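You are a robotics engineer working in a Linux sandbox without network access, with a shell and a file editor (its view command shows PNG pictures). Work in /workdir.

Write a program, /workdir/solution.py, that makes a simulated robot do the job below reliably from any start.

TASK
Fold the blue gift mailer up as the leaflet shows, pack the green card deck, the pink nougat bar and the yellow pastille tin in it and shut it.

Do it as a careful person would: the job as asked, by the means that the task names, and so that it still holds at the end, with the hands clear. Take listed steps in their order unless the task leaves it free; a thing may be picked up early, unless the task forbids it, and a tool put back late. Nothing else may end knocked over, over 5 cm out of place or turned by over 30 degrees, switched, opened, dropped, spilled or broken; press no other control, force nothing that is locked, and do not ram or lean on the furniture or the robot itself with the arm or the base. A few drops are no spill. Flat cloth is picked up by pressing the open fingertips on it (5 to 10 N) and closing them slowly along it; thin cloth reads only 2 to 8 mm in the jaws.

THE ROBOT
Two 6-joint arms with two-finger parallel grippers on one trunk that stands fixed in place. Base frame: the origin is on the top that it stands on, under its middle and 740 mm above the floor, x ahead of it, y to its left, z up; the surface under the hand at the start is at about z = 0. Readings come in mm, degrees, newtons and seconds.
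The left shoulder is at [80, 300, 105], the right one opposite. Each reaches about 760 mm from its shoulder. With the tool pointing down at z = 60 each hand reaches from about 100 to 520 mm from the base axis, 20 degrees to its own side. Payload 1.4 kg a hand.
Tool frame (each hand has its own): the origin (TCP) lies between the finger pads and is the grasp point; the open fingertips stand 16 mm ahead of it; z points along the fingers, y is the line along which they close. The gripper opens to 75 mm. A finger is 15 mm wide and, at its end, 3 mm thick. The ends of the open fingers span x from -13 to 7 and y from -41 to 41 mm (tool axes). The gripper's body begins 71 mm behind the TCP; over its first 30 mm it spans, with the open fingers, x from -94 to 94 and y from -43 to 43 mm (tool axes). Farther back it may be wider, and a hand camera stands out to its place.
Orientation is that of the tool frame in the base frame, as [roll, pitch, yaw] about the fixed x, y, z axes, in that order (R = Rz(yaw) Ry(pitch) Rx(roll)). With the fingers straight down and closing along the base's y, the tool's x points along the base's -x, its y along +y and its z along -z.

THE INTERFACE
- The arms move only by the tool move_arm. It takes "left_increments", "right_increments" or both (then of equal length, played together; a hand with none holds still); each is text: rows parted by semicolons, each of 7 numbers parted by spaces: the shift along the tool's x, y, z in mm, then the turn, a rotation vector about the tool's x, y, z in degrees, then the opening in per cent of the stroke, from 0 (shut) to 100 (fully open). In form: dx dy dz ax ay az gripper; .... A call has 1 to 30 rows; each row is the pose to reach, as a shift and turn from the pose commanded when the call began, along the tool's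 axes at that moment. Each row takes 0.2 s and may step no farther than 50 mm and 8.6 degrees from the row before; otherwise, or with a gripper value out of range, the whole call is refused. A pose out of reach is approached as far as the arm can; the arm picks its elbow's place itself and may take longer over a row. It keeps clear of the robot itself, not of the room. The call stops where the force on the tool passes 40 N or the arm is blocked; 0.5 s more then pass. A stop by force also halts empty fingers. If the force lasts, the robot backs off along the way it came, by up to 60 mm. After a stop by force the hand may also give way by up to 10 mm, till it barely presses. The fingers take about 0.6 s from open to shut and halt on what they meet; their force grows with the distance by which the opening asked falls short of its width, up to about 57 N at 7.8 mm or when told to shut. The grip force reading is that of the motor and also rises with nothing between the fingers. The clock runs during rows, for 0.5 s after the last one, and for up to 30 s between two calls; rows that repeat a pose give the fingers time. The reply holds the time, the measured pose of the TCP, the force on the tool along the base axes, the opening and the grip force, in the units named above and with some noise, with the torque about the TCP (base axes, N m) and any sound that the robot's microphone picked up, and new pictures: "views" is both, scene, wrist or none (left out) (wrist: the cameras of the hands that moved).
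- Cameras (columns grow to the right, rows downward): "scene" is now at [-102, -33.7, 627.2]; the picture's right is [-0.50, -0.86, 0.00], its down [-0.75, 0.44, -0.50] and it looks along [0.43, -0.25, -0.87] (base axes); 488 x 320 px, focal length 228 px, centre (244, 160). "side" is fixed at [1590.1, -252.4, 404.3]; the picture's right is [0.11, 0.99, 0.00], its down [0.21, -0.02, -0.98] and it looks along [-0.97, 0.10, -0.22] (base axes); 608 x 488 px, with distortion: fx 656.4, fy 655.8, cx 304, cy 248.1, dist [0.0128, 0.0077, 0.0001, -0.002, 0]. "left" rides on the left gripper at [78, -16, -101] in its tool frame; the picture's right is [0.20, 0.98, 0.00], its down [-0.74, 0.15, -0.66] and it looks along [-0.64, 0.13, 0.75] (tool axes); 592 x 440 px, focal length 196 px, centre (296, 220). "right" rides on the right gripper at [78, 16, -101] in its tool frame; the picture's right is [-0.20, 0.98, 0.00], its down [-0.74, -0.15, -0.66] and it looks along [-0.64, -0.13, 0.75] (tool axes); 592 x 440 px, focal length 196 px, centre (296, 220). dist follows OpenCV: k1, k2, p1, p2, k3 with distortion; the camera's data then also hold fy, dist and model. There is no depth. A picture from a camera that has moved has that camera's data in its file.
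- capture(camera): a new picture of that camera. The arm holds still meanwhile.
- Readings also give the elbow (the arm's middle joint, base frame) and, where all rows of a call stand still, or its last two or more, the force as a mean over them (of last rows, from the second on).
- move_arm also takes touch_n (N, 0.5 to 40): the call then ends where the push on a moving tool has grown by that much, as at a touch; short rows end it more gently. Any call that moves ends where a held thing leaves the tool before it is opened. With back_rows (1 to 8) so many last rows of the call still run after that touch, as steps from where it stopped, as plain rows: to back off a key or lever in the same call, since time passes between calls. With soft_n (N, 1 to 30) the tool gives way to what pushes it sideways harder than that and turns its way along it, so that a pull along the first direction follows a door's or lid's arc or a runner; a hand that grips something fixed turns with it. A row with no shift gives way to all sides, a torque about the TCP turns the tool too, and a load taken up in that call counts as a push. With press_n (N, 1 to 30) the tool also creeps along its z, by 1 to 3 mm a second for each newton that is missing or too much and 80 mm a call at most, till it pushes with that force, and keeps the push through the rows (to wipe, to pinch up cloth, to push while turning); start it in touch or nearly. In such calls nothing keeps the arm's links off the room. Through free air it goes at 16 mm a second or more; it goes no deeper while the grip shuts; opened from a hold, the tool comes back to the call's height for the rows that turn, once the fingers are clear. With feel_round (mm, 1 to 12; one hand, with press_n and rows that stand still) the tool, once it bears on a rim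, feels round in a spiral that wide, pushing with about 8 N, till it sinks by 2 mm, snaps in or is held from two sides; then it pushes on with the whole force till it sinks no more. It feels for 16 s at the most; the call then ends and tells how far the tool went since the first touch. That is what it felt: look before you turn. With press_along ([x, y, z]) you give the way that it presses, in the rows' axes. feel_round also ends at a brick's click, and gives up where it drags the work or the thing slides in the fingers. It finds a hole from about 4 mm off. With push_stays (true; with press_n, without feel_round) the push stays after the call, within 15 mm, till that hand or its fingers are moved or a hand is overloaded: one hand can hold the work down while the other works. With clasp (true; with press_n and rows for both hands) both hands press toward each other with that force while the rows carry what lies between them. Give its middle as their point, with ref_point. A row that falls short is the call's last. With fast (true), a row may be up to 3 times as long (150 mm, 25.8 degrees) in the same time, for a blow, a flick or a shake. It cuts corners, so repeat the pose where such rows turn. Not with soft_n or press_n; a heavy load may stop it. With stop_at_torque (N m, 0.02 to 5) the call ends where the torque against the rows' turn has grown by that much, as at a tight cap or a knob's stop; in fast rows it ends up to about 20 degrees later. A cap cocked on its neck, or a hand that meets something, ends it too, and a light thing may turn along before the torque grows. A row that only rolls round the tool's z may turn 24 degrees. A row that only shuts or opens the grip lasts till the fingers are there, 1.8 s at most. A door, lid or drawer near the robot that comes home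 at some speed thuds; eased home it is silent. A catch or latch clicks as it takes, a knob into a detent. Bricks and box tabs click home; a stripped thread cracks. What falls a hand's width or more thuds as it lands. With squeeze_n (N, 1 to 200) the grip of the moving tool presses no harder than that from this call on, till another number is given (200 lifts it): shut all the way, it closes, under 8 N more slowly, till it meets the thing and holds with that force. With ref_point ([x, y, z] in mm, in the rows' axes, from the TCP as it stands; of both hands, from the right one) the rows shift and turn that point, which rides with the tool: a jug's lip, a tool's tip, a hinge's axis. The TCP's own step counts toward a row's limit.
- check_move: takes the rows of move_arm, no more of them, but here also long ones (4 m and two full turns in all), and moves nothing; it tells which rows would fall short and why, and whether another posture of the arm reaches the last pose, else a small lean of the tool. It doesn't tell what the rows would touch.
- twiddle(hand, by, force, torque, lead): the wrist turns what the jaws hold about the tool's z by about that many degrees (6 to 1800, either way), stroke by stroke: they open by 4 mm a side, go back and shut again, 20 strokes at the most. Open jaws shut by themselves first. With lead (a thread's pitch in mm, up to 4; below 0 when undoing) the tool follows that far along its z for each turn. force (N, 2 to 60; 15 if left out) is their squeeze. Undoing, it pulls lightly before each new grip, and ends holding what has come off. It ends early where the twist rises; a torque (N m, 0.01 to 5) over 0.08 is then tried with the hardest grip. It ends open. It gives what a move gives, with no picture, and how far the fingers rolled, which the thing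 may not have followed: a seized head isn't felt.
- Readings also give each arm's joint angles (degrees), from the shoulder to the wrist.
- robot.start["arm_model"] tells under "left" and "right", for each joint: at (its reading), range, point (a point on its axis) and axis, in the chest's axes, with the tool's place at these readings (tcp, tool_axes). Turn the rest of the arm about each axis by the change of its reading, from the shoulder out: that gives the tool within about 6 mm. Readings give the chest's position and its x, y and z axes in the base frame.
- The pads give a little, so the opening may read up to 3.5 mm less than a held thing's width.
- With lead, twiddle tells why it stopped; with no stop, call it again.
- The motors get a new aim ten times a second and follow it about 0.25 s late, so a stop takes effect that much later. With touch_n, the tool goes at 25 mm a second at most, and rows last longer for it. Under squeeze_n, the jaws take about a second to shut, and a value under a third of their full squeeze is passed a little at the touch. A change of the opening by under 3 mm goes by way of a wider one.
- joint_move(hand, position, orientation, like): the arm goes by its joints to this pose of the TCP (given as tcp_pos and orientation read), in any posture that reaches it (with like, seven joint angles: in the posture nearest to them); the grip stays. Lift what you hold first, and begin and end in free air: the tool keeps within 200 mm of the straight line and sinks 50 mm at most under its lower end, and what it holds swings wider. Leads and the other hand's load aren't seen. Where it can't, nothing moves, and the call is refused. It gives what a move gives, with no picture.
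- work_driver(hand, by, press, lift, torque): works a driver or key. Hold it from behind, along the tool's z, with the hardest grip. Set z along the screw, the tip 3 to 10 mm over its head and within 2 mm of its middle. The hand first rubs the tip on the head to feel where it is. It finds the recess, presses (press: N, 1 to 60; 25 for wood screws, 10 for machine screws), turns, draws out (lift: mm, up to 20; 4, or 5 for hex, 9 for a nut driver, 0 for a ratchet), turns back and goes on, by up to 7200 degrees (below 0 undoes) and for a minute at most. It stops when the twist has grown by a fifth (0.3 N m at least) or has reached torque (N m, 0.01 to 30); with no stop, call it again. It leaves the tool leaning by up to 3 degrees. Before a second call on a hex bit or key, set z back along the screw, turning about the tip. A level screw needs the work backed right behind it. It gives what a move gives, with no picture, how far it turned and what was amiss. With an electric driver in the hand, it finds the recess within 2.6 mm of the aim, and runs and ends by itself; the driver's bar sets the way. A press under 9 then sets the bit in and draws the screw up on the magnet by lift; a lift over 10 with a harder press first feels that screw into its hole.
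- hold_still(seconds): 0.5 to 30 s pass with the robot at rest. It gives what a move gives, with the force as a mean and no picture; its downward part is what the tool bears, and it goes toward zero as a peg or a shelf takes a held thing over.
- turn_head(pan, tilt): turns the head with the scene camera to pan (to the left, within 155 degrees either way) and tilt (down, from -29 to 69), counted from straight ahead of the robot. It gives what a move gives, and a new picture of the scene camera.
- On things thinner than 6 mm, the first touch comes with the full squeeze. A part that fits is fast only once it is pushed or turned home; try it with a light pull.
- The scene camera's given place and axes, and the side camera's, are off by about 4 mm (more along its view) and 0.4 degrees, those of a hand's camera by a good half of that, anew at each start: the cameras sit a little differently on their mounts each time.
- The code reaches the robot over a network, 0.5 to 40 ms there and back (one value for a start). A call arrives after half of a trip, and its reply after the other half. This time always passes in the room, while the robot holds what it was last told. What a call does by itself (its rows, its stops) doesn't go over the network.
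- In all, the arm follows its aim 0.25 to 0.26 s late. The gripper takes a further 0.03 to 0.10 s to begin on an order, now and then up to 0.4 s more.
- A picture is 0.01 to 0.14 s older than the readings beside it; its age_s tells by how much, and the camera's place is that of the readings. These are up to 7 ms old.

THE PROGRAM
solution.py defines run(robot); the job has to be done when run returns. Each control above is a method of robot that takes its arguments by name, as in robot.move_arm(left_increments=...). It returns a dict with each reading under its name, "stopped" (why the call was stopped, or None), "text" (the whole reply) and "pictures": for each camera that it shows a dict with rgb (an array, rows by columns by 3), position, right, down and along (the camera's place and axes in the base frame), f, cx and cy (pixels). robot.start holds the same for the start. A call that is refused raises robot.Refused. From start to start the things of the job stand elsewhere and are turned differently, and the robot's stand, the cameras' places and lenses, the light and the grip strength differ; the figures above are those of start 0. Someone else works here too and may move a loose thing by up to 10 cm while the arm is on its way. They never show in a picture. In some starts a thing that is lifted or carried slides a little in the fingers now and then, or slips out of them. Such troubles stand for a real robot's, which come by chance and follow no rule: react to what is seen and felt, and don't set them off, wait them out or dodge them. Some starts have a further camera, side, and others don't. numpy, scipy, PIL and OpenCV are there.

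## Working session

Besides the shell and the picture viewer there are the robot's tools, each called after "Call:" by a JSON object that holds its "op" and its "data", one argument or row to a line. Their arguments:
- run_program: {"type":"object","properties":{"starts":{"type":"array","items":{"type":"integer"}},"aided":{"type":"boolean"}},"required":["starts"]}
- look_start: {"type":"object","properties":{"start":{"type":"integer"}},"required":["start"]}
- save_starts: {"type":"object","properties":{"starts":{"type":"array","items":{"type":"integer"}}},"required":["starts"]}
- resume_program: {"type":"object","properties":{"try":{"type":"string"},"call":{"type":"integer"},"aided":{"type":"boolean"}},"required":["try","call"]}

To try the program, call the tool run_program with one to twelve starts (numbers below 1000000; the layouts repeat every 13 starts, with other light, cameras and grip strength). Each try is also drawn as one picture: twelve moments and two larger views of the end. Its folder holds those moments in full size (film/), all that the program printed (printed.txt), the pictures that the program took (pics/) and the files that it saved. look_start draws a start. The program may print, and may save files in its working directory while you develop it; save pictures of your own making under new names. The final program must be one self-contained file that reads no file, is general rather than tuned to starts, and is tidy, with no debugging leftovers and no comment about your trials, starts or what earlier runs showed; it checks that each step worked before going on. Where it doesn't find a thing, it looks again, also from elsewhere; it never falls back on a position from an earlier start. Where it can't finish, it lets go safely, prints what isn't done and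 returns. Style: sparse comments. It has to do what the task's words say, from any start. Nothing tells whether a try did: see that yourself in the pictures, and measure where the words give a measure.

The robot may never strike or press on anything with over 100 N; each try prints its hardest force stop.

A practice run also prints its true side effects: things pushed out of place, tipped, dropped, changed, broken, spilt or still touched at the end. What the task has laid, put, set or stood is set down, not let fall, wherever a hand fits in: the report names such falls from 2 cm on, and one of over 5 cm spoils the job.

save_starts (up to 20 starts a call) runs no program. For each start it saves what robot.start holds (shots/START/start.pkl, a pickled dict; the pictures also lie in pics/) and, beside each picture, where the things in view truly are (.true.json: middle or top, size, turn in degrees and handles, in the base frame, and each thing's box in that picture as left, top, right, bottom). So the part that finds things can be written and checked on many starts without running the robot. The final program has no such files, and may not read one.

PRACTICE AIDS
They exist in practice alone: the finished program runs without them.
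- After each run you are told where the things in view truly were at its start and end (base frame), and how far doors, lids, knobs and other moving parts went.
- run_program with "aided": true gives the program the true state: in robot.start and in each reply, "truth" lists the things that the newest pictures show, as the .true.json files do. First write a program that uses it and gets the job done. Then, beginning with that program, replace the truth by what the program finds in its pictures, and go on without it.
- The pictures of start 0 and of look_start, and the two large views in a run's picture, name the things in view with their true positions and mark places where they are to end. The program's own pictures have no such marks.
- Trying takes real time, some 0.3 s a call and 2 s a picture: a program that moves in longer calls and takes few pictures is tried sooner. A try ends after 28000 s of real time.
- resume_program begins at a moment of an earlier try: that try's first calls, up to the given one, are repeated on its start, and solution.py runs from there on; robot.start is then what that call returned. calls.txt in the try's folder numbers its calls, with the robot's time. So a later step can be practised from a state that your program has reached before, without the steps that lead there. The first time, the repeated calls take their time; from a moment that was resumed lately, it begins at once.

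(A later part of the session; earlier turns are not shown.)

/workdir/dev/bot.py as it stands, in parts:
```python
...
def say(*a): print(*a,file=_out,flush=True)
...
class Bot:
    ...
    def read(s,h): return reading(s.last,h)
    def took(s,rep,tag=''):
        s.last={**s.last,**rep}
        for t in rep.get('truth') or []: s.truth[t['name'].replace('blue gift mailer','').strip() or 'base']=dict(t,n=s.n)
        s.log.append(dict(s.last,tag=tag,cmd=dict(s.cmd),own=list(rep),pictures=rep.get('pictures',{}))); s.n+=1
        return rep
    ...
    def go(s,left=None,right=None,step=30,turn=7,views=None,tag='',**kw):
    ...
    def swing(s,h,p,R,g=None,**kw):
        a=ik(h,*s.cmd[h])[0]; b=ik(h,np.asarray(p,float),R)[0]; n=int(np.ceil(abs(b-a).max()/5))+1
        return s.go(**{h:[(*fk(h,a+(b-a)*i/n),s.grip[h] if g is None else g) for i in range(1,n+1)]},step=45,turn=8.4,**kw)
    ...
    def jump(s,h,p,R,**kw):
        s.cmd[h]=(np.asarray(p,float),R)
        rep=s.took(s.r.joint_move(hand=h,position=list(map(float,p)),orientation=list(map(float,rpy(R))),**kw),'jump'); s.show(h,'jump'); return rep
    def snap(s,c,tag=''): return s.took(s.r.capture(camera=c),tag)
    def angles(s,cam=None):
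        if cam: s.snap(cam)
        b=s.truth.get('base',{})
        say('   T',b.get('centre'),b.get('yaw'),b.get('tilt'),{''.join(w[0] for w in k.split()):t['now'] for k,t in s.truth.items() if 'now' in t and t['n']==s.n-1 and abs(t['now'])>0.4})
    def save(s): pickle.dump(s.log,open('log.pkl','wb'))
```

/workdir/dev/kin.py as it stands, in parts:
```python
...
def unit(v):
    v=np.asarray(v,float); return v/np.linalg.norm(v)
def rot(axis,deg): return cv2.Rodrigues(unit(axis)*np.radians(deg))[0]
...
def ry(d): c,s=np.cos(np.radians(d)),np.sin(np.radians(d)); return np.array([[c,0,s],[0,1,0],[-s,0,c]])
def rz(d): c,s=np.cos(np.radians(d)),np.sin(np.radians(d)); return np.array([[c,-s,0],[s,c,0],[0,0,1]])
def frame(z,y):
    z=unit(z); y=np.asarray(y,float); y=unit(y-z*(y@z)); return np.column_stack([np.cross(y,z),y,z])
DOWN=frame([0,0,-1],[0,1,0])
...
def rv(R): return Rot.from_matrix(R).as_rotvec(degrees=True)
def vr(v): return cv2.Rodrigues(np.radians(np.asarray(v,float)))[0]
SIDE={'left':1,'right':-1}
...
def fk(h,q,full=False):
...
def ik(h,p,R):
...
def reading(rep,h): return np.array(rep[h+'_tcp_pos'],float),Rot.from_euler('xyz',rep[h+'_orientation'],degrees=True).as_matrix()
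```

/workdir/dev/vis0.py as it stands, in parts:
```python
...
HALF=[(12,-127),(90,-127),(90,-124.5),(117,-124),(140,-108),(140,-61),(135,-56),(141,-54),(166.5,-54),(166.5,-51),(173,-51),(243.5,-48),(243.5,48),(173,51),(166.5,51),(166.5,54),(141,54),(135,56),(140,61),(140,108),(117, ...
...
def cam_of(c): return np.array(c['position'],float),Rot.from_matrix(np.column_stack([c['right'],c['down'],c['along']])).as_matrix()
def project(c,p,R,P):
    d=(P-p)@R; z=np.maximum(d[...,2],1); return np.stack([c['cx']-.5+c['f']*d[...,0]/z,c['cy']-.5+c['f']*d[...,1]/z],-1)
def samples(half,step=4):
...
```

```bash
cd /workdir/dev && cat > t3.py <<'E'
from vis0 import *
np.set_printoptions(precision=2)
O=pickle.load(open('/workdir/tmp/cal3.pkl','rb'))
C=np.array([184,52,0.]);Bm=rz(-112); P,N=samples(HALF); Pw=C+P@Bm.T; Nw=N@Bm.T
def pr(c,p,R,X,k):
    d=(X-p)@R; u=d[:,:2]/d[:,2:]; u=u*(1+k[1]*.01*(u**2).sum(1))[:,None]
    return u*(c['f']+k[0])+[c['cx']-.5+k[2],c['cy']-.5+k[3]]
for h in SIDE:
    S=[o for o in O if o['h']==h]
    def res(x):
        return np.concatenate([((pr(o['c'],o['p']+y[:3],vr(y[3:])@o['R'],Pw[o['ob'][0]],x)-o['ob'][1])*o['ob'][2]).sum(1)+x[4] for o,y in zip(S,x[5:].reshape(-1,6))])
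    r=least_squares(res,np.zeros(5+6*len(S)),loss='soft_l1',f_scale=.3)
    print(h,'intr',r.x[:5],np.median(abs(r.fun)),np.median(abs(res(r.x*0))))
def fk2(h,q,x,mode):
    p,R,Pj,A=fk(h,q,True)
    mass=[(1.2,(Pj[1]+Pj[2])/2,1),(1.0,(Pj[2]+Pj[3])/2,2),(.45,(Pj[3]+Pj[4])/2,3),(.4,Pj[4]+R@[0,0,30],4),(.7,Pj[4]+R@[10,0,80],5)]
    tau=np.array([sum(A[j]@np.cross(c-Pj[j],[0,0,-9.81e-3*m]) for m,c,k in mass if k>=j) for j in range(6)])
    dq=x[:6].copy()
    if 'g' in mode: dq+=x[12:18]*tau*[0,.15,.15,.5,.5,.5]
    if 's' in mode: dq+=x[18:24]*np.sin(np.radians(q))+x[24:30]*np.cos(np.radians(q))
    if 'b' in mode: dq+=x[30:36]*np.tanh(tau/.05)*.3
    if 'l' in mode: dq+=x[18:24]*np.radians(q)
    p,R,Pj,A=fk(h,q+dq,True)
    if 'a' in mode:
        for j in range(5,-1,-1):
            F=frame(A[j],A[j+1] if j in(0,3,4) else A[4] if j==5 else Pj[j+1]-Pj[j]); D=vr(F[:,:2]@x[36+2*j:38+2*j]); p=Pj[j]+D@(p-Pj[j])+F@x[48+3*j:51+3*j]; R=D@R
    if 'B' in mode:
        D=vr(np.r_[x[36:38],0]); p=Pj[0]+D@(p-Pj[0])+x[48:51]; R=D@R
    return p+R@x[6:9],R@vr(x[9:12])
for h in SIDE:
    S=[o for o in O if o['h']==h]; mp=np.mean([o['mp'] for o in S],0); mR=Rot.from_matrix([o['mR'] for o in S]).mean().as_matrix()
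    for mode in ['','g','B','Bg','l','s','gs','gb','ag','ags','agsb']:
        def res(x):
            r=[]
            for o in S:
                p,R=fk2(h,o['q'],x,mode); r.append(((pr(o['c'],p+R@o['mp'],R@o['mR'],Pw[o['ob'][0]],[x[66],0,0,0])-o['ob'][1])*o['ob'][2]).sum(1)+x[67])
            return np.concatenate(r+[x*.5])
        r=least_squares(res,np.zeros(68),loss='soft_l1',f_scale=.5,max_nfev=15)
        E=[]
        for o in S:
            p,R=fk2(h,o['q'],r.x,mode); T=o['R']@o['mR'].T; E.append(np.r_[o['p']-T@o['mp']-p,rv(T@R.T)])
        print(h,mode.ljust(5),'%.0f %.3f'%(r.cost,np.median(abs(r.fun))),np.std(E,0),r.x[:18].round(1),r.x[66:])
E
python3 t3.py
```

```text
left intr [-2.11  0.44  0.24 -0.42 -0.44] 0.24916022959006734 0.2636721554989715
right intr [ 2.58  0.13  0.35  2.6  -0.38] 0.19832510036482048 0.233842841960621
left       1554 1.128 [2.38 1.02 1.93 0.25 0.52 0.48] [-0.4  0.8  0.8  0.3  1.8 -1.  -2.6 -0.2 -5.9  0.1  0.6  1.9  0.  -0.  -0.   0.   0.   0. ] [-0.04 -0.06]
left g     931 0.695 [1.9  1.48 1.03 0.33 0.3  0.43] [ -0.4   3.3   0.    0.8   2.   -1.7  -0.5   0.1  -5.6   0.5   0.1   1.3  -0.   -1.5  -0.4  -1.2   0.6 -11.7] [-0.93 -0.16]
left B     596 0.449 [1.2  0.86 0.38 0.17 0.31 0.33] [ 0.3  0.7  0.7  1.5  1.1 -1.9 -0.6  0.9 -6.2  0.3 -0.1  0.4 -0.   0.  -0.   0.   0.  -0. ] [ 0.05 -0.28]
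left Bg    520 0.420 [1.02 0.83 0.41 0.1  0.21 0.34] [ 0.3  1.4  0.6  1.1  1.  -1.8 -0.1  0.7 -2.2  0.3 -0.1  0.5  0.   0.1  0.6  0.6  3.1  7.6] [ 0.68 -0.46]
left l     932 0.637 [1.33 1.29 1.12 0.28 0.21 0.5 ] [ 0.7  1.8 -1.3  1.3  3.4 -1.5 -0.8  0.  -3.   0.4 -0.2  1.4 -0.   0.   0.   0.   0.   0. ] [-0.31 -0.27]
left s     881 0.636 [1.54 1.46 1.18 0.31 0.22 0.49] [ 6.4  1.5 -0.3  2.5  4.4 -0.9 -0.8 -0.2 -3.7  0.3 -0.2  1.4 -0.   0.   0.   0.  -0.   0. ] [-0.06 -0.29]
left gs    776 0.566 [1.52 1.48 1.12 0.25 0.28 0.46] [  5.1   3.2  -0.8   0.7   3.5  -0.8  -3.2  -0.1  -2.7   0.4  -0.1   1.   -0.   -1.6   1.   -2.3  -6.4 -30.2] [-1.72 -0.37]
left gb    845 0.662 [1.79 1.43 1.15 0.33 0.32 0.43] [-0.4  3.3  0.6  0.7  2.1 -1.7 -0.9  0.1 -5.8  0.4  0.   1.2 -0.  -1.6 -1.1 -1.1 -4.7 -0.3] [-1.11 -0.22]
left ag    631 0.505 [1.17 1.1  0.67 0.2  0.26 0.3 ] [ 1.   0.5  3.3  1.5  0.6 -0.8  0.1 -0.  -1.6  0.3 -0.1  0.9 -0.  -0.6 -3.9  0.8  2.9 -4.2] [ 0.46 -0.41]
left ags   501 0.423 [1.07 0.7  0.62 0.14 0.27 0.19] [  6.4   0.6   3.    1.2   0.9  -0.6  -2.4  -0.1  -0.    0.4  -0.1   0.7  -0.   -0.8  -2.3  -0.8  -5.  -12.3] [-0.62 -0.45]
left agsb  488 0.413 [1.12 0.78 0.63 0.15 0.29 0.18] [ 7.3  0.7  2.9  1.2  0.7 -0.6 -3.  -0.1  0.4  0.4 -0.1  0.7 -0.  -1.1 -2.9 -0.8 -9.7 -0.1] [-1.18 -0.45]
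right       1481 0.904 [2.33 1.91 2.16 0.47 0.3  0.3 ] [ 0.7  0.9 -0.6 -2.7 -1.9  0.7  2.2  0.3 -6.4  0.7 -0.7  0.4  0.  -0.   0.  -0.   0.   0. ] [ 3.4  -0.09]
right g     1038 0.674 [2.44 1.91 0.96 0.43 0.44 0.32] [  1.2  -3.4   4.   -3.8  -1.1   1.2  -0.2   0.5   3.    0.6   0.1   0.5   0.    1.2  -2.7   2.1   6.7 -14.3] [ 1.42 -0.48]
right B     521 0.491 [1.88 0.87 0.59 0.29 0.27 0.34] [-0.7  1.2 -0.2 -4.1 -1.8  0.1 -0.6 -1.2 -5.   0.2 -0.3  0.9 -0.  -0.  -0.  -0.  -0.   0. ] [ 0.19 -0.25]
right Bg    405 0.405 [1.64 1.22 0.59 0.27 0.23 0.38] [-1.  -2.6  2.5 -2.8 -1.5 -0.  -0.  -1.4 -2.1  0.  -0.2  0.8 -0.   1.2 -2.6  2.2  2.2 21.8] [ 1.51 -0.27]
right l     993 0.711 [2.37 1.95 1.05 0.4  0.42 0.34] [ 2.1 -1.7  1.9 -1.8  2.4  1.1 -0.6  0.3  2.3  0.6 -0.4  0.6 -0.   0.  -0.  -0.   0.  -0. ] [ 1.58 -0.69]
right s     905 0.649 [2.24 2.08 1.18 0.38 0.36 0.47] [16.3 -1.1  0.5 -0.6 -2.5  1.2 -0.3  0.1  2.4  0.5 -0.5  0.9 -0.  -0.   0.  -0.   0.   0. ] [ 1.49 -0.72]
right gs    871 0.601 [2.29 2.01 1.06 0.31 0.31 0.52] [16.1 -0.4  3.2  0.3 -2.2  1.   0.4 -0.1 -0.   0.5 -0.7  1.1  0.  -0.6 -4.2  3.4  0.  38. ] [ 1.3  -0.69]
right gb    985 0.652 [2.37 2.7  1.27 0.43 0.4  0.39] [ 1.4 -3.9  5.3 -3.8 -1.1  1.   2.5  0.   3.4  0.8 -0.   0.9 -0.   1.4 -4.5  4.7  5.3  0.3] [ 3.96 -0.64]
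right ag    422 0.390 [1.67 2.11 1.11 0.25 0.26 0.26] [-0.6 -0.6  1.2 -2.   0.6  0.2  1.4 -1.  -1.1 -0.  -0.3  1.   0.   0.4 -3.8  2.1  2.8 -4.4] [ 3.82 -0.61]
right ags   374 0.351 [1.66 2.07 1.13 0.14 0.26 0.28] [ 8.7  0.7  0.5 -3.8  0.4  0.2  0.8 -1.  -1.1 -0.1 -0.6  1.1 -0.  -1.5 -3.   5.5 -2.   0.8] [ 3.34 -0.58]
right agsb  357 0.359 [1.61 1.95 1.05 0.13 0.26 0.29] [15.3  1.1  0.2 -2.9  0.3  0.2  0.3 -0.8 -1.  -0.2 -0.5  0.9  0.  -2.2 -2.1  5.2 -6.3  0.1] [ 3.04 -0.57]
```

```bash
cd /workdir/dev && python3 - <<'E'
s=open('t3.py').read()
a=s.index("for h in SIDE:"); b=s.index("def fk2"); c=s.index("for h in SIDE:",b)
s=s[:a]+s[b:c]+'''
rob=lambda r:np.sign(r)*np.sqrt(np.log1p((r/.5)**2))
for h in SIDE:
    S=[o for o in O if o['h']==h]
    x0=np.zeros(68)
    for mode in ['B','Bg','Bl','Bgl','Bgb','Bgs','ag']:
        def raw(x):
            r=[]
            for o in S:
                p,R=fk2(h,o['q'],x,mode); r.append(((pr(o['c'],p+R@o['mp'],R@o['mR'],Pw[o['ob'][0]],[x[66],0,0,0])-o['ob'][1])*o['ob'][2]).sum(1)+x[67])
            return r
        if mode=='B': x0=least_squares(lambda x:np.r_[np.concatenate(raw(x)),x],x0,loss='soft_l1').x
        r=least_squares(lambda x:np.r_[rob(np.concatenate(raw(x))),x*.7],x0,max_nfev=30)
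        print(h,mode.ljust(5),'%.0f %.3f'%(r.cost,np.median(abs(np.concatenate(raw(r.x))))),'q',r.x[:6].round(1),'cam',r.x[6:12].round(1),'g',r.x[12:18].round(1),'B',r.x[36:38].round(1),r.x[48:51].round(1),r.x[66:], r.x[18:24].round(1) if 'l' in mode else '',r.x[30:36].round(1) if 'b' in mode else '')
        if mode=='Bg': print('   ',np.array([np.median(abs(v)) for v in raw(r.x)]))
'''
open('t4.py','w').write(s)
E
python3 t4.py
```

```text
left B     1321 0.431 q [ 0.3  0.6  0.6  1.6  1.2 -1.6] cam [-1.7  1.3 -5.6  0.3 -0.   0.6] g [-0. -0. -0.  0. -0. -0.] B [ 0.2 -1.1] [ 7.  -2.8 -5.4] [-1.03 -0.29]  
left Bg    1191 0.394 q [ 0.3  1.5  0.4  1.2  1.1 -1.5] cam [-0.7  0.9 -2.2  0.3 -0.1  0.8] g [-0.  -0.   0.7  0.4  2.9  3.3] B [-0.3 -1.6] [ 6.9 -2.2  0.4] [ 0.28 -0.48]  
    [0.19 0.35 0.6  0.35 0.44 0.46 0.41 0.5  0.38 0.32 0.34 0.51 0.44 0.34]
left Bl    1133 0.373 q [ 0.5  1.5  1.6  2.2  2.3 -1.5] cam [-1.5  1.1 -2.3  0.2 -0.1  0.7] g [ 0. -0. -0. -0. -0.  0.] B [-0.4 -1.6] [ 7.4 -1.7 -2. ] [-0.44 -0.5 ] [-0.1 -0.6 -0.5 -0.7 -0.8 -0.1] 
left Bgl   1111 0.345 q [ 0.5 -0.1  1.9  2.   2.7 -1.5] cam [-1.6  1.1 -1.5  0.3 -0.1  0.7] g [ 0.   1.9 -0.6  0.3 -0.2 -1.3] B [-0.4 -1.7] [ 7.4 -1.9 -1.2] [-0.34 -0.52] [-0.2 -2.3 -0.3 -0.5 -1.1 -0.1] 
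left Bgb   1171 0.392 q [ 0.3  1.3  0.5  1.2  1.  -1.5] cam [-0.7  1.  -2.2  0.3 -0.1  0.7] g [-0.   0.1  0.5  0.3  3.3 -0.1] B [-0.4 -1.7] [ 7.3 -2.4  0.2] [ 0.52 -0.48]  [-0.   0.4  0.1  0.2 -0.1  0.6]
left Bgs   1061 0.357 q [ 4.4  1.8  0.2  0.7  0.8 -1.3] cam [-1.5  0.9 -1.   0.2 -0.2  0.6] g [ 0.  -0.3  0.7  0.2 -3.1 -1.8] B [-0.5 -1.9] [ 7.8 -1.6  0.7] [ 0.04 -0.51]  
left ag    1382 0.452 q [ 1.1  0.8  3.1  1.   0.6 -0.9] cam [-0.9  0.1 -1.3  0.4  0.   0.9] g [ 0.  -0.7 -3.2  0.2  2.6 -1.5] B [-1.2  0.8] [-8.6  0.2  0. ] [-0.59 -0.44]  
right B     1242 0.424 q [-0.6  1.7 -1.  -3.3 -1.7  0. ] cam [-1.7 -1.4 -4.1  0.2 -0.1  1.1] g [-0.  0.  0.  0.  0.  0.] B [ 0.1 -1.6] [-18.5   1.1  -4.2] [-0.93 -0.43]  
right Bg    1076 0.375 q [-0.7 -2.3  2.3 -3.1 -1.6 -0.1] cam [ 0.2 -1.4 -0.3  0.  -0.2  1. ] g [ 0.   1.1 -2.2  2.2  2.8  3.8] B [-0.5 -1.2] [-16.    7.7  -4. ] [ 1.08 -0.33]  
    [0.94 0.78 0.35 0.45 0.25 0.23 0.35 0.26 0.23 0.36 0.55 0.87 0.42 0.36]
right Bl    998 0.324 q [ 1.2 -0.7  1.4 -3.  -0.   0.2] cam [-1.4 -1.1 -2.7  0.2 -0.2  1. ] g [ 0.  0. -0.  0. -0. -0.] B [-1.2 -0.8] [-16.7   2.9  -0.7] [ 0.8  -0.41] [-1.6 -0.1 -0.6 -0.8 -1.   0.1] 
right Bgl   969 0.310 q [ 0.8 -0.8  3.9 -4.1 -0.3  0.1] cam [-1.2 -1.1 -3.3  0.1 -0.2  1. ] g [ 0.   0.2 -2.8  2.   0.3  1.5] B [-0.9 -0.9] [-16.9   4.3  -1.5] [ 1.05 -0.45] [-1.3 -0.4 -0.6 -0.1 -0.8  0.1] 
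right Bgb   1038 0.377 q [-0.7 -2.5  2.2 -3.4 -1.7  0. ] cam [ 0.5 -1.3 -0.6  0.1 -0.1  1. ] g [-0.   1.1 -2.   2.   0.9  0.3] B [-0.8 -1.2] [-16.    7.6  -3.4] [ 1.45 -0.34]  [ 0.  -0.7  0.7  0.   0.3  1.9]
right Bgs   925 0.290 q [ 4.2 -0.5  1.7 -3.2 -2.1  0.2] cam [-1.1 -1.1 -2.5  0.  -0.3  1. ] g [-0.  -1.2 -0.9  3.4 -0.5  1.7] B [-0.3 -1.1] [-17.5   4.5  -0.6] [ 1.01 -0.48]  
right ag    1012 0.349 q [-0.8 -1.2  1.2 -3.7  1.4  0.2] cam [ 0.8 -1.1 -1.  -0.1 -0.2  1. ] g [-0.   0.4 -2.   1.9  3.1 -1.4] B [-1.   0.4] [-2.2  3.3 -4.4] [ 3.18 -0.55]  
```

```bash
cd /workdir/dev && python3 - <<'E'
from vis0 import *
L=pickle.load(open('/workdir/runs/003_start3/log.pkl','rb'))
ims=[]
for h in SIDE:
  for lo,hi in((70,80),(-1,3)):
    S=[l['pictures'][h]['rgb'] for l in L if h in l['pictures'] and lo<l[h+'_opening']<hi]
    m=np.mean(S,0); m=(255*(m/200).clip(0,1)**.7).astype(np.uint8)[170:350,110:490]
    m=cv2.resize(m,None,fx=2.3,fy=2.3,interpolation=2); ims.append(m)
M=np.vstack([np.hstack(ims[:2]),np.hstack(ims[2:])])
hs=[l['pictures']['left']['rgb'][::-1,::-1][115:340,245:445] for l in L if l['tag']=='hand']
hs=cv2.resize((255*(np.hstack(hs)/255)**.6).astype(np.uint8),None,fx=4,fy=4,interpolation=2)
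cv2.imwrite('/workdir/tmp/a.png',M[...,::-1]); cv2.imwrite('/workdir/tmp/b.png',hs[...,::-1])
E
```

```text
(no output)
```

View /workdir/tmp/a.png

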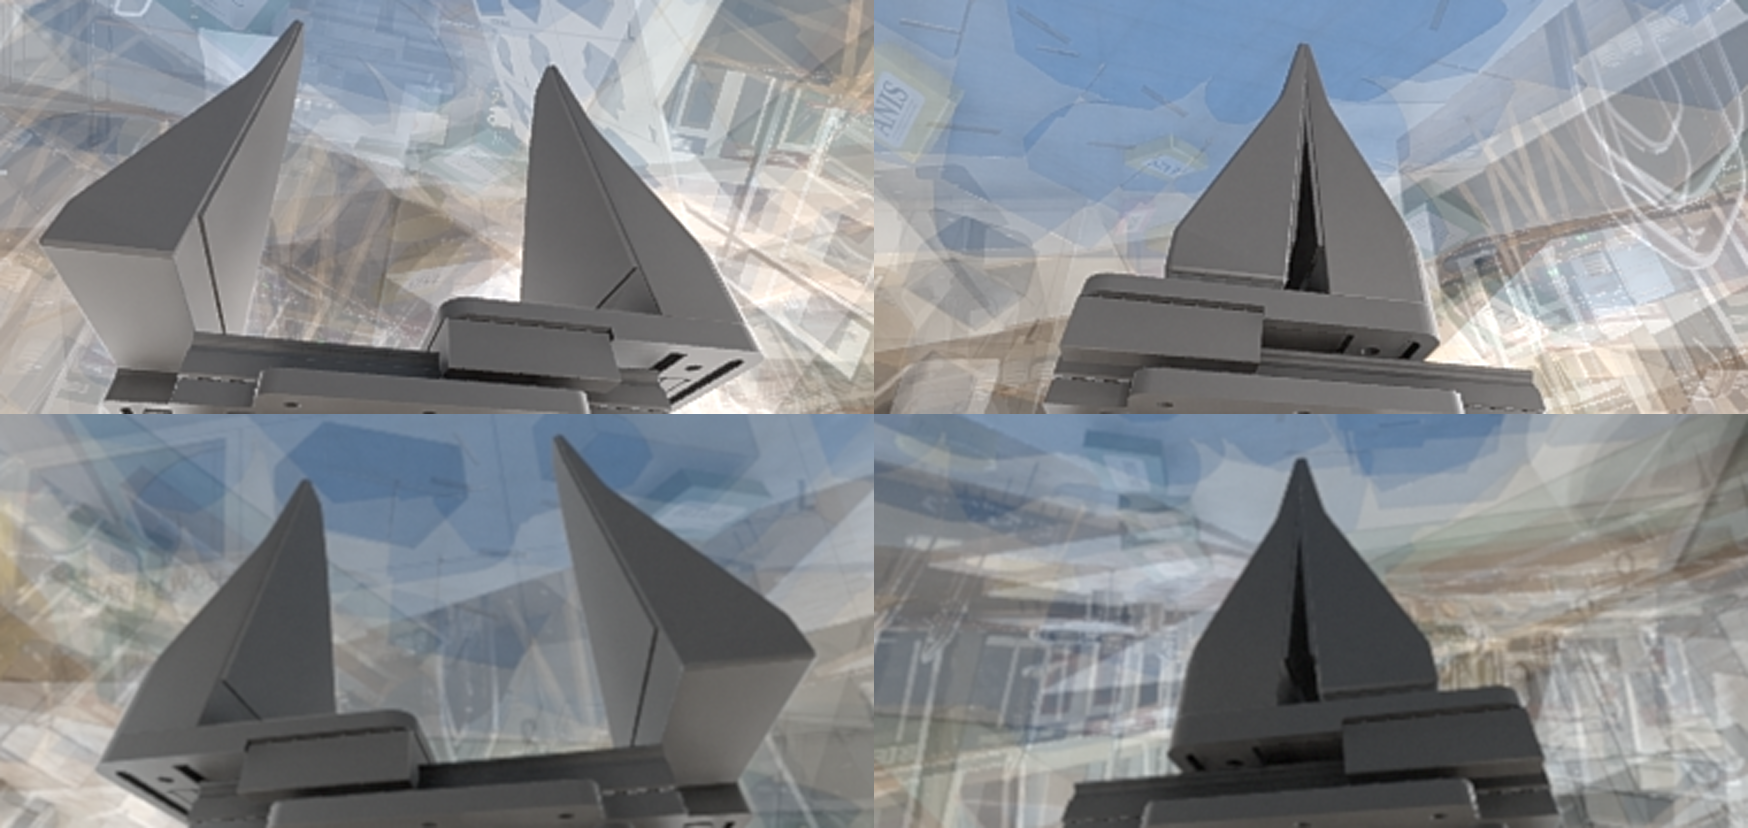

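View /workdir/tmp/b.png

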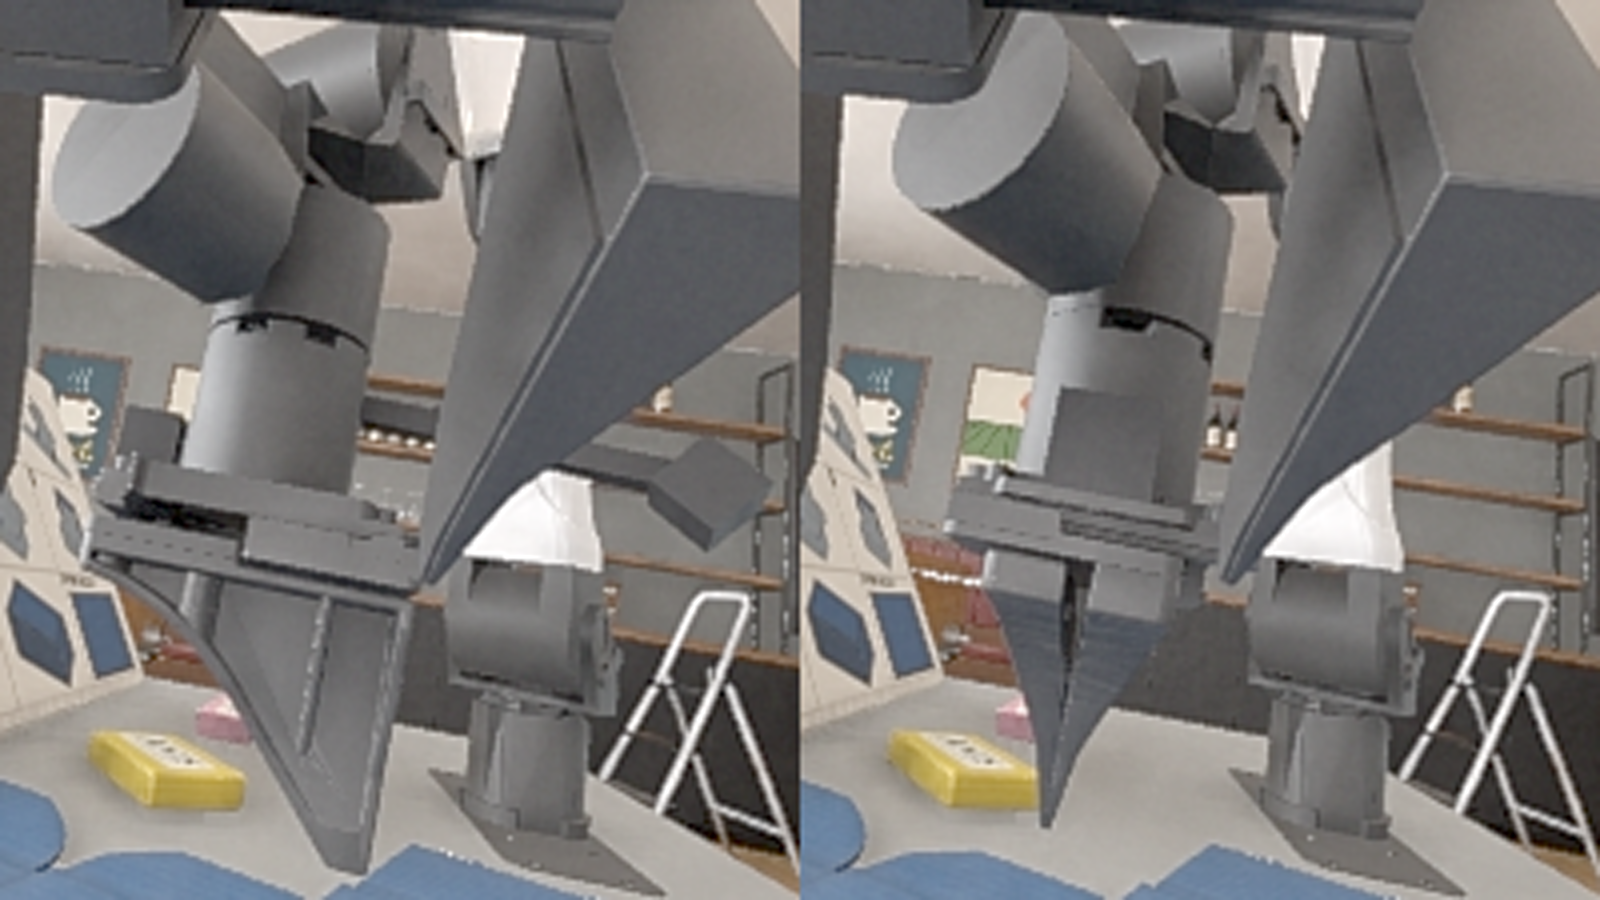

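```bash
cd /workdir/dev && cat > t5.py <<'E'
from vis0 import *
O=pickle.load(open('/workdir/tmp/cal3.pkl','rb'))
L=pickle.load(open('/workdir/runs/003_start3/log.pkl','rb'))
px=lambda x,y:np.array([((x%874)+.5)/2.3-.5+110,((y%414)+.5)/2.3-.5+170])
c=O[0]['c']
obs={'left':{'tip':[(-1,37.5,px(298,21)),(1,37.5,px(552,66)),(0,0,px(1303,44))],'sh_out':[(-1,37.5,px(41,240)),(-1,0,px(1173,235)),(1,37.5,px(700,242)),(1,0,px(1410,230))],'neck':[(-1,37.5,px(252,75)),(-1,0,px(1283,95)),(1,0,px(1325,93)),(1,37.5,px(588,120))]},
'right':{'tip':[(1,37.5,px(560,436)),(-1,37.5,px(305,480)),(0,0,px(1301,459))],'sh_out':[(1,37.5,px(815,656)),(1,0,px(1431,651)),(-1,37.5,px(157,654)),(-1,0,px(1195,645))]}}
for h in SIDE:
    S=[o for o in O if o['h']==h]; mp=np.mean([o['mp'] for o in S],0); mR=Rot.from_matrix([o['mR'] for o in S]).mean().as_matrix()
    for k,v in obs[h].items():
        r=least_squares(lambda x:np.concatenate([project(c,mp,mR,np.array([x[0],s*(g+x[1])+x[3],x[2]]))-u for s,g,u in v]),np.zeros(4))
        print(h,mp,k,r.x,r.fun)
l=[l for l in L if l['tag']=='hand'][0]; c=l['pictures']['left']; p,R=cam_of(c); t,T=reading(l,'right')
p=T.T@(p-t);R=T.T@R
def bp(x,y,yy):
    u=np.array([591-(x/4+245),439-(y/4+115)]); d=R@[(u[0]-295.5)/c['f'],(u[1]-219.5)/c['f'],1]; return p+d*(yy-p[1])/d[1]
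o=bp(363,874,1); e=unit((bp(412,600,22)-o)*[1,0,1]); Q=ry(np.degrees(np.arctan2(e[0],-e[2])))
for n,x,y,yy in [('tipf',363,874,1),('tipb',330,868,1),('b1',300,820,5),('b2',240,715,14),('b3',185,635,20),('b4',130,590,22),('b5',85,563,22),('f5',412,600,22),('hb',100,475,40),('hb2',125,408,12),('cyl1',182,470,0),('cyl2',352,495,0),('cam1',710,552,25),('cam2',770,490,25),('cam3',715,437,25),('cam4',645,490,25),('m5',55,190,60)]: print(n,Q@(bp(x,y,yy)-o)+[6,1,16])
E
python3 t5.py
```

```text
left [ 77.8 -15.4 -99.2] tip [ 28.8 -10.7 -19.3  -4.8] [-0.1 -0.1 -0.2  0.   0.3  0.1]
left [ 77.8 -15.4 -99.2] sh_out [  9.3  20.9 -53.6  -4. ] [  5.3 -18.   -3.2  -3.6   2.9  14.8  -5.4  10.6]
left [ 77.8 -15.4 -99.2] neck [  8.8   5.2 -11.2  -0.6] [ 0.7 -3.1 -0.1 -0.8 -0.7  3.   0.   1.1]
right [  78.2   16.5 -100. ] tip [-81.   49.3 157.5 -16. ] [-0.1 -0.2 -0.1  0.3  0.2 -0. ]
right [  78.2   16.5 -100. ] sh_out [  9.4  20.8 -54.5   5.6] [ -5.4 -18.3   3.2  -4.   -2.9  15.8   5.5  10.4]
tipf [ 6.  1. 16.]
tipb [-3.7  1.  16.6]
b1 [-14.9   5.    5. ]
b2 [-37.9  14.  -21.2]
b3 [-58.4  20.  -40.6]
b4 [-77.6  22.  -50.2]
b5 [-93.4  22.  -55.4]
f5 [  6.   22.  -64.2]
hb [-90.6  40.  -80.7]
hb2 [ -95.1   12.  -109.1]
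cyl1 [-73.2   0.  -93.8]
cyl2 [-14.8   0.  -96.1]
cam1 [ 86.   25.  -94.2]
cam2 [ 101.4   25.  -115.5]
cam3 [  85.8   25.  -128.8]
cam4 [  67.3   25.  -109. ]
m5 [-119.8   60.  -160.2]
```

```bash
cd /workdir && cat > dev/x3.py <<'E'
CAL={'left':([0.3,0.6,0.6,1.6,1.2,-1.6],[-1.7,1.3,-5.6],[0.3,0,0.6],[0.2,-1.1,0],[7,-2.8,-5.4]),
     'right':([-0.6,1.7,-1,-3.3,-1.7,0],[-1.7,-1.4,-4.1],[0.2,-0.1,1.1],[0.1,-1.6,0],[-18.5,1.1,-4.2])}
def true_of(h,p,R):
    dq,cp,cr,br,bp=CAL[h]; p,R,J,A=fk(h,ik(h,p,R)[0]+dq,True); D=vr(br); p=J[0]+D@(p-J[0])+bp; R=D@R
    return p+R@cp,R@vr(cr)
def aim_of(h,p,R):
    a,A=p,R
    for _ in range(4):
        t,T=true_of(h,a,A); a=a+p-t; A=R@T.T@A
    return a,A
TIP=np.array([1,0,16.])
class X(Bot):
    C=np.array([184,52,0.]); B=rz(-112)
    def W(s,h,p,R,g=0,f=0):
        R=s.B@R; return (*aim_of(h,s.C+s.B@np.asarray(p,float)-R@(TIP+[0,f*g*.375,0]),R),g)
    def show(s,h,tag=''):
        t,T=true_of(h,*s.read(h)); c,C=true_of(h,*s.cmd[h]); t=s.B.T@(t+T@TIP-s.C); c=s.B.T@(c+C@TIP-s.C)
        say(s.n-1,tag,h[0],'tip',t,'err',t-c,'F',s.B.T@np.array(s.last[h+'_contact_force']),'o',s.last[h+'_opening'])
def tool(az,lean,x):
    """fingers point down, leaning by `lean` towards azimuth az; tool x as near as possible to azimuth x"""
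    return rot(rz(az)@[0,-1,0],lean)@rz(x+180)@DOWN
E
cat > dev/e3.py <<'E'
def run(robot):
    b=X(robot); W=b.W
    try:
        b.jump('left',[300,400,150],DOWN); b.jump('right',[230,-300,130],DOWN)
        Rr=tool(180,15,0); Rl=tool(0,20,-90)
        b.swing('right',*W('right',[40,0,40],Rr))
        for z in (10,6,4,2,0,-2,-4,-6): b.go(right=[W('right',[40,0,z],Rr)])
        b.swing('left',*W('left',[-258,0,40],Rl))
        for z in (8,4,2,0,-2,-3): b.go(left=[W('left',[-258,0,z],Rl)])
        for x in (-252,-248,-244,-240,-236): b.go(left=[W('left',[x,0,-2],Rl)])
        b.angles('left')
        arc=lambda a,r:[-93-r*np.cos(np.radians(a)),0,r*np.sin(np.radians(a))]
        for a in (2,5,10,20):
            b.go(left=[W('left',arc(a,143),Rl)],step=5,views='both'); b.angles()
        for a,r in ((20,100),(30,60),(60,60)):
            b.go(left=[W('left',arc(a,r),tool(0,40,-90))],step=10,views='both'); b.angles()
        b.snap('side')
        b.go(left=[W('left',[-260,0,60],Rl)],step=15,views='both'); b.angles()
        b.took(robot.hold_still(seconds=10)); b.angles('scene')
    finally: b.save()
E
cat dev/kin.py dev/bot.py dev/x3.py dev/e3.py > solution.py
```

```text
(no output)
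```

Call:
{"op": "run_program", "data": {
  "starts": [3],
  "aided": true
}}

```text
start 3: the program ran to its end; ended at 43 s after 35 calls; force stops 0; side effects: gift box is still touched; picture: runs/004_start3/film.png
truly, at the start (base frame, mm): blue gift mailer middle [184.0, 52.0, 2.0], turned -112.0 degrees; green card deck middle [422.0, 190.0, 8.0], turned 55.0 degrees; blue gift mailer inside top [188.0, 50.0, 3.0], turned -112.0 degrees; pink nougat bar middle [229.0, -412.0, 8.0], turned 85.0 degrees; yellow pastille tin middle [254.0, -214.0, 8.0], turned 125.0 degrees; mailer leaflet middle [428.0, -342.0, 133.0], turned -94.0 degrees; blue gift mailer left inner wall middle [262.0, 246.0, 2.0], turned to 0.0 degrees (shut 90.0, open 0.0); blue gift mailer left wall top middle [248.0, 209.0, 2.0], turned to 0.0 degrees (shut 90.0, open 0.0); blue gift mailer right lid wing middle [309.0, -116.0, 2.0], turned to 0.0 degrees (shut 90.0, open 0.0); blue gift mailer left back ear middle [309.0, 124.0, 2.0], turned to 0.0 degrees (shut 90.0, open 0.0); blue gift mailer left outer wall middle [233.0, 172.0, 2.0], turned to -0.0 degrees (shut 90.0, open 0.0); blue gift mailer left lid wing middle [391.0, 86.0, 2.0], turned to 0.0 degrees (shut 90.0, open 0.0); blue gift mailer right back ear middle [224.0, -87.0, 2.0], turned to 0.0 degrees (shut 90.0, open 0.0); blue gift mailer right inner wall middle [106.0, -142.0, 2.0], turned to 0.0 degrees (shut 90.0, open 0.0); blue gift mailer right wall top middle [121.0, -106.0, 2.0], turned to 0.0 degrees (shut 90.0, open 0.0); blue gift mailer left front ear middle [144.0, 191.0, 2.0], turned to -0.0 degrees (shut 90.0, open 0.0)
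truly, at the end (base frame, mm): blue gift mailer middle [184.0, 52.0, 2.0], turned -112.0 degrees; green card deck middle [422.0, 190.0, 8.0], turned 55.0 degrees; blue gift mailer inside top [188.0, 50.0, 3.0], turned -112.0 degrees; pink nougat bar middle [229.0, -412.0, 8.0], turned 85.0 degrees; yellow pastille tin middle [254.0, -214.0, 8.0], turned 125.0 degrees; blue gift mailer right outer wall middle [136.0, -69.0, 2.0], turned to 0.0 degrees (shut 90.0, open 0.0); blue gift mailer left inner wall middle [262.0, 246.0, 2.0], turned to -0.0 degrees (shut 90.0, open 0.0); blue gift mailer front wall middle [101.0, 86.0, 2.0], turned to 0.0 degrees (shut 90.0, open 0.0); blue gift mailer back wall middle [268.0, 18.0, 2.0], turned to 0.0 degrees (shut 90.0, open 0.0); blue gift mailer right front ear middle [59.0, -21.0, 2.0], turned to 0.0 degrees (shut 90.0, open 0.0); blue gift mailer right back ear middle [224.0, -87.0, 2.0], turned to 0.0 degrees (shut 90.0, open 0.0); blue gift mailer left wall top middle [248.0, 209.0, 2.0], turned to -0.0 degrees (shut 90.0, open 0.0); blue gift mailer right wall top middle [121.0, -106.0, 2.0], turned to -0.0 degrees (shut 90.0, open 0.0); blue gift mailer left outer wall middle [233.0, 172.0, 2.0], turned to 0.0 degrees (shut 90.0, open 0.0); blue gift mailer right inner wall middle [106.0, -142.0, 2.0], turned to -0.0 degrees (shut 90.0, open 0.0); blue gift mailer left front ear middle [144.0, 191.0, 2.0], turned to 0.0 degrees (shut 90.0, open 0.0)
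truly, parts that move: blue gift mailer left inner wall turns from 90 (shut) to 0 (open) degrees: 0 at the start, 0 to 0 on the way, -0 at the end; blue gift mailer left wall top turns from 90 (shut) to 0 (open) degrees: 0 at the start, 0 to 0 on the way, -0 at the end; blue gift mailer right lid wing turns from 90 (shut) to 0 (open) degrees: 0 at the start, 0 to 0 on the way, 0 at the end; blue gift mailer left back ear turns from 90 (shut) to 0 (open) degrees: 0 at the start, 0 to 0 on the way, 0 at the end; blue gift mailer left outer wall turns from 90 (shut) to 0 (open) degrees: -0 at the start, -0 to -0 on the way, 0 at the end; blue gift mailer left lid wing turns from 90 (shut) to 0 (open) degrees: 0 at the start, 0 to 0 on the way, 0 at the end; blue gift mailer right back ear turns from 90 (shut) to 0 (open) degrees: 0 at the start, 0 to 0 on the way, 0 at the end; blue gift mailer right inner wall turns from 90 (shut) to 0 (open) degrees: 0 at the start, 0 to 0 on the way, -0 at the end
```

```bash
cd /workdir; d=$(ls -d runs/* | tail -1); cat $d/out.txt | cut -c1-220; ls $d/pics/*.png | xargs -n1 basename | tr '\n' ' '
```

```text
1 jump l tip [-365.6  -23.9  136.3] err [-1.4  0.4  0.3] F [-1.5  1.3  0.3] o 75.0
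2 jump r tip [304.8 176.  116.5] err [-1.2  1.5  0.4] F [-1.7  0.   1.5] o 75.0
3  r tip [41.2  0.8 40.2] err [1.2 0.8 0.2] F [ 1.9  0.3 -0.8] o 0.0
4  r tip [40.7  0.7 10.3] err [0.7 0.7 0.3] F [-0.1 -0.   0.4] o 0.0
5  r tip [41.1  0.5  6. ] err [1.1 0.5 0. ] F [0.1 0.8 0.8] o 0.0
6  r tip [41.4  0.8  5.3] err [1.4 0.8 1.3] F [-0.8  0.   2.3] o 0.0
7  r tip [41.4  0.7  4.8] err [1.4 0.7 2.8] F [1.8 0.7 5.9] o 0.0
8  r tip [41.5  0.7  4.5] err [1.5 0.7 4.5] F [ 0.4 -0.  11.3] o 0.0
9  r tip [41.7  0.4  4. ] err [1.7 0.4 6. ] F [ 3.3 -0.8 15.3] o 0.0
10  r tip [41.8  0.1  3.7] err [1.8 0.1 7.7] F [ 1.1  0.  19.9] o 0.0
11  r tip [42.4 -0.2  2.8] err [ 2.4 -0.2  8.8] F [ 3.2  1.  26.1] o 0.0
12  l tip [-257.7   -1.1   40.3] err [ 0.3 -1.1  0.3] F [-1.   0.8 -1. ] o 0.0
13  l tip [-257.7    0.1    8.5] err [0.3 0.1 0.5] F [ 1.1 -1.2  0.4] o 0.0
14  l tip [-258.3    0.5    4. ] err [-0.3  0.5  0. ] F [ 0.2 -2.1  0.5] o 0.0
15  l tip [-258.5    0.3    2.5] err [-0.5  0.3  0.5] F [0.2 0.2 0.9] o 0.0
16  l tip [-258.3    0.2    1.3] err [-0.3  0.2  1.3] F [-0.9  0.5  3.7] o 0.0
17  l tip [-258.5    0.2    0.9] err [-0.5  0.2  2.9] F [-2.5  1.9  8.5] o 0.0
18  l tip [-258.1    0.4    0.7] err [-0.1  0.4  3.7] F [-1.6  2.4 11.5] o 0.0
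19  l tip [-256.5    0.4    0.9] err [-4.5  0.4  2.9] F [-6.3  3.3 14.2] o 0.0
20  l tip [-256.    -0.2    0.5] err [-8.  -0.2  2.5] F [-7.4  2.7 18.5] o 0.0
21  l tip [-255.6   -0.1    0.5] err [-11.6  -0.1   2.5] F [-9.2  2.7 18.4] o 0.0
22  l tip [-254.6   -1.5   -0.6] err [-14.6  -1.5   1.4] F [-10.3   1.5  19.8] o 0.0
23  l tip [-254.    -1.5   -0.6] err [-18.   -1.5   1.4] F [-12.2   1.   22.6] o 0.0
   T [184.0, 52.0, 2.0] -112.0 0 {}
25  l tip [-245.8   -0.     2.6] err [-9.8 -0.  -2.4] F [-1.8 -1.8 -1. ] o 0.0
   T [184.0, 52.0, 2.0] -112.0 0 {}
26  l tip [-237.4   -0.2   11.2] err [-1.9 -0.2 -1.3] F [-0.7  0.1 -1. ] o 0.0
   T [184.0, 52.0, 2.0] -112.0 0 {}
27  l tip [-234.4   -0.7   23.5] err [-0.6 -0.7 -1.3] F [-0.9 -1.  -0.9] o 0.0
   T [184.0, 52.0, 2.0] -112.0 0 {}
28  l tip [-228.5   -0.1   47.9] err [-1.1 -0.1 -1. ] F [-1.   0.3 -1.7] o 0.0
   T [184.0, 52.0, 2.0] -112.0 0 {}
29  l tip [-186.8   -0.6   33.8] err [ 0.2 -0.6 -0.4] F [-1.   1.  -0.1] o 0.0
   T [184.0, 52.0, 2.0] -112.0 0 {}
30  l tip [-144.8   -1.    29.8] err [ 0.2 -1.  -0.2] F [-1.2  1.4  0.3] o 0.0
   T [184.0, 52.0, 2.0] -112.0 0 {}
31  l tip [-123.3   -0.4   51.5] err [-0.3 -0.4 -0.5] F [ 0.3 -0.1 -1.9] o 0.0
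   T [184.0, 52.0, 2.0] -112.0 0 {}
33  l tip [-260.4   -0.2   60.7] err [-0.4 -0.2  0.7] F [-1.   0.9 -0.3] o 0.0
   T [184.0, 52.0, 2.0] -112.0 0 {}
   T [184.0, 52.0, 2.0] -112.0 0 {}
000_left.png 000_right.png 000_scene.png 000_side.png 028_left.png 029_left.png 029_scene.png 030_left.png 030_scene.png 031_left.png 031_scene.png 032_left.png 032_scene.png 033_left.png 033_scene.png 034_left.png 034_scene.png 035_left.png 035_scene.png 036_side.png 037_left.png 037_scene.png 040_scene.png 
```

```bash
cd /workdir && cat >> dev/x3.py <<'E'
def tipof(b,h,which='read'):
    t,T=true_of(h,*(b.read(h) if which=='read' else b.cmd[h])); return b.B.T@(t+T@TIP-b.C)
def feel(b,h,xy,R,z=5,g=0,f=0):
    for z in np.arange(z,-9,-1.5):
        b.go(**{h:[b.W(h,[*xy,z],R,g,f)]},tag='feel'); F=b.last[h+'_contact_force'][2]
        if F>4.5: return z+F/2.4
cs=lambda a:np.array([np.cos(np.radians(a)),np.sin(np.radians(a))])
E
cat > dev/e4.py <<'E'
import time,os
def run(robot):
    b=X(robot); W=b.W; say(os.getcwd(),time.time())
    try:
        b.jump('right',[230,-300,130],DOWN)
        Rr=tool(180,25,0); Rl=tool(0,5,-90)
        b.swing('right',*W('right',[50,0,30],Rr)); b.go(right=[W('right',[50,0,1],Rr)],step=10)
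        b.swing('left',*W('left',[-250,0,20],Rl))
        z0=feel(b,'left',[-250,0],Rl,2); say('z0',z0)
        for x in (-250,-243,-237): b.go(left=[W('left',[x,0,z0],Rl)])
        arc=lambda a,r,x=-170:[x-r*cs(a)[0],0,z0+r*cs(a)[1]]
        for a in (5,20):
            b.go(left=[W('left',arc(a,67),Rl)],step=4,views='wrist'); b.angles()
        b.go(left=[W('left',arc(a,r),tool(0,l,-90)) for a,r,l in((30,67,15),(40,65,25),(45,55,30))],step=6,views='wrist'); b.angles()
        R=tool(0,30,-90)
        b.go(left=[W('left',[-260,0,40],R)],step=15,views='scene'); b.angles()
        b.go(left=[W('left',[-260,0,z0+4],tool(0,45,-90)),W('left',[-225,0,z0+4],tool(0,45,-90))]+[W('left',arc(a,50),R) for a in (30,60,90)],step=10,views='scene'); b.angles()
        b.go(left=[W('left',[-260,0,40],R)],step=25,views='scene'); b.angles()
        b.took(robot.hold_still(seconds=5)); b.angles('scene')
        say(time.time())
    finally: b.save()
E
cat dev/kin.py dev/bot.py dev/x3.py dev/e4.py > solution.py
```

```text
(no output)
```

Call:
{"op": "run_program", "data": {
  "starts": [3,3],
  "aided": true
}}

```text
start 3: the program ran to its end; ended at 29 s after 18 calls; force stops 0; side effects: gift box is still touched; picture: runs/005_start3/film.png
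truly, at the start (base frame, mm): blue gift mailer middle [184.0, 52.0, 2.0], turned -112.0 degrees; green card deck middle [422.0, 190.0, 8.0], turned 55.0 degrees; blue gift mailer inside top [188.0, 50.0, 3.0], turned -112.0 degrees; pink nougat bar middle [229.0, -412.0, 8.0], turned 85.0 degrees; yellow pastille tin middle [254.0, -214.0, 8.0], turned 125.0 degrees; mailer leaflet middle [428.0, -342.0, 133.0], turned -94.0 degrees; blue gift mailer left inner wall middle [262.0, 246.0, 2.0], turned to 0.0 degrees (shut 90.0, open 0.0); blue gift mailer left wall top middle [248.0, 209.0, 2.0], turned to 0.0 degrees (shut 90.0, open 0.0); blue gift mailer right lid wing middle [309.0, -116.0, 2.0], turned to 0.0 degrees (shut 90.0, open 0.0); blue gift mailer left back ear middle [309.0, 124.0, 2.0], turned to 0.0 degrees (shut 90.0, open 0.0); blue gift mailer left outer wall middle [233.0, 172.0, 2.0], turned to -0.0 degrees (shut 90.0, open 0.0); blue gift mailer left lid wing middle [391.0, 86.0, 2.0], turned to 0.0 degrees (shut 90.0, open 0.0); blue gift mailer right back ear middle [224.0, -87.0, 2.0], turned to 0.0 degrees (shut 90.0, open 0.0); blue gift mailer right inner wall middle [106.0, -142.0, 2.0], turned to 0.0 degrees (shut 90.0, open 0.0); blue gift mailer right wall top middle [121.0, -106.0, 2.0], turned to 0.0 degrees (shut 90.0, open 0.0); blue gift mailer left front ear middle [144.0, 191.0, 2.0], turned to -0.0 degrees (shut 90.0, open 0.0)
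truly, at the end (base frame, mm): blue gift mailer middle [184.0, 52.0, 2.0], turned -112.0 degrees; green card deck middle [422.0, 190.0, 8.0], turned 55.0 degrees; blue gift mailer inside top [188.0, 51.0, 3.0], turned -112.0 degrees; pink nougat bar middle [229.0, -412.0, 8.0], turned 85.0 degrees; yellow pastille tin middle [254.0, -214.0, 8.0], turned 125.0 degrees; blue gift mailer right outer wall middle [136.0, -69.0, 2.0], turned to 0.0 degrees (shut 90.0, open 0.0); blue gift mailer left inner wall middle [262.0, 246.0, 2.0], turned to 0.1 degrees (shut 90.0, open 0.0); blue gift mailer right front ear middle [59.0, -20.0, 2.0], turned to 0.0 degrees (shut 90.0, open 0.0); blue gift mailer front wall middle [101.0, 86.0, 2.0], turned to 0.0 degrees (shut 90.0, open 0.0); blue gift mailer right back ear middle [224.0, -87.0, 2.0], turned to 0.0 degrees (shut 90.0, open 0.0); blue gift mailer left wall top middle [248.0, 210.0, 2.0], turned to -0.1 degrees (shut 90.0, open 0.0); blue gift mailer back wall middle [268.0, 18.0, 2.0], turned to 0.0 degrees (shut 90.0, open 0.0); blue gift mailer right wall top middle [121.0, -106.0, 2.0], turned to -0.0 degrees (shut 90.0, open 0.0); blue gift mailer left outer wall middle [233.0, 173.0, 2.0], turned to 0.1 degrees (shut 90.0, open 0.0); blue gift mailer right inner wall middle [106.0, -142.0, 2.0], turned to -0.0 degrees (shut 90.0, open 0.0); blue gift mailer left back ear middle [310.0, 124.0, 2.0], turned to -0.0 degrees (shut 90.0, open 0.0)
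truly, parts that move: blue gift mailer left inner wall turns from 90 (shut) to 0 (open) degrees: 0 at the start, 0 to 4.9 on the way, 0.1 at the end; blue gift mailer left wall top turns from 90 (shut) to 0 (open) degrees: 0 at the start, -0.1 to 5.2 on the way, -0.1 at the end; blue gift mailer right lid wing turns from 90 (shut) to 0 (open) degrees: 0 at the start, 0 to 0 on the way, 0 at the end; blue gift mailer left back ear turns from 90 (shut) to 0 (open) degrees: 0 at the start, 0 to 0 on the way, -0 at the end; blue gift mailer left outer wall turns from 90 (shut) to 0 (open) degrees: -0 at the start, -0 to 3.6 on the way, 0.1 at the end; blue gift mailer left lid wing turns from 90 (shut) to 0 (open) degrees: 0 at the start, 0 to 0 on the way, 0 at the end; blue gift mailer right back ear turns from 90 (shut) to 0 (open) degrees: 0 at the start, 0 to 0 on the way, 0 at the end; blue gift mailer right inner wall turns from 90 (shut) to 0 (open) degrees: 0 at the start, 0 to 0 on the way, -0 at the end
```

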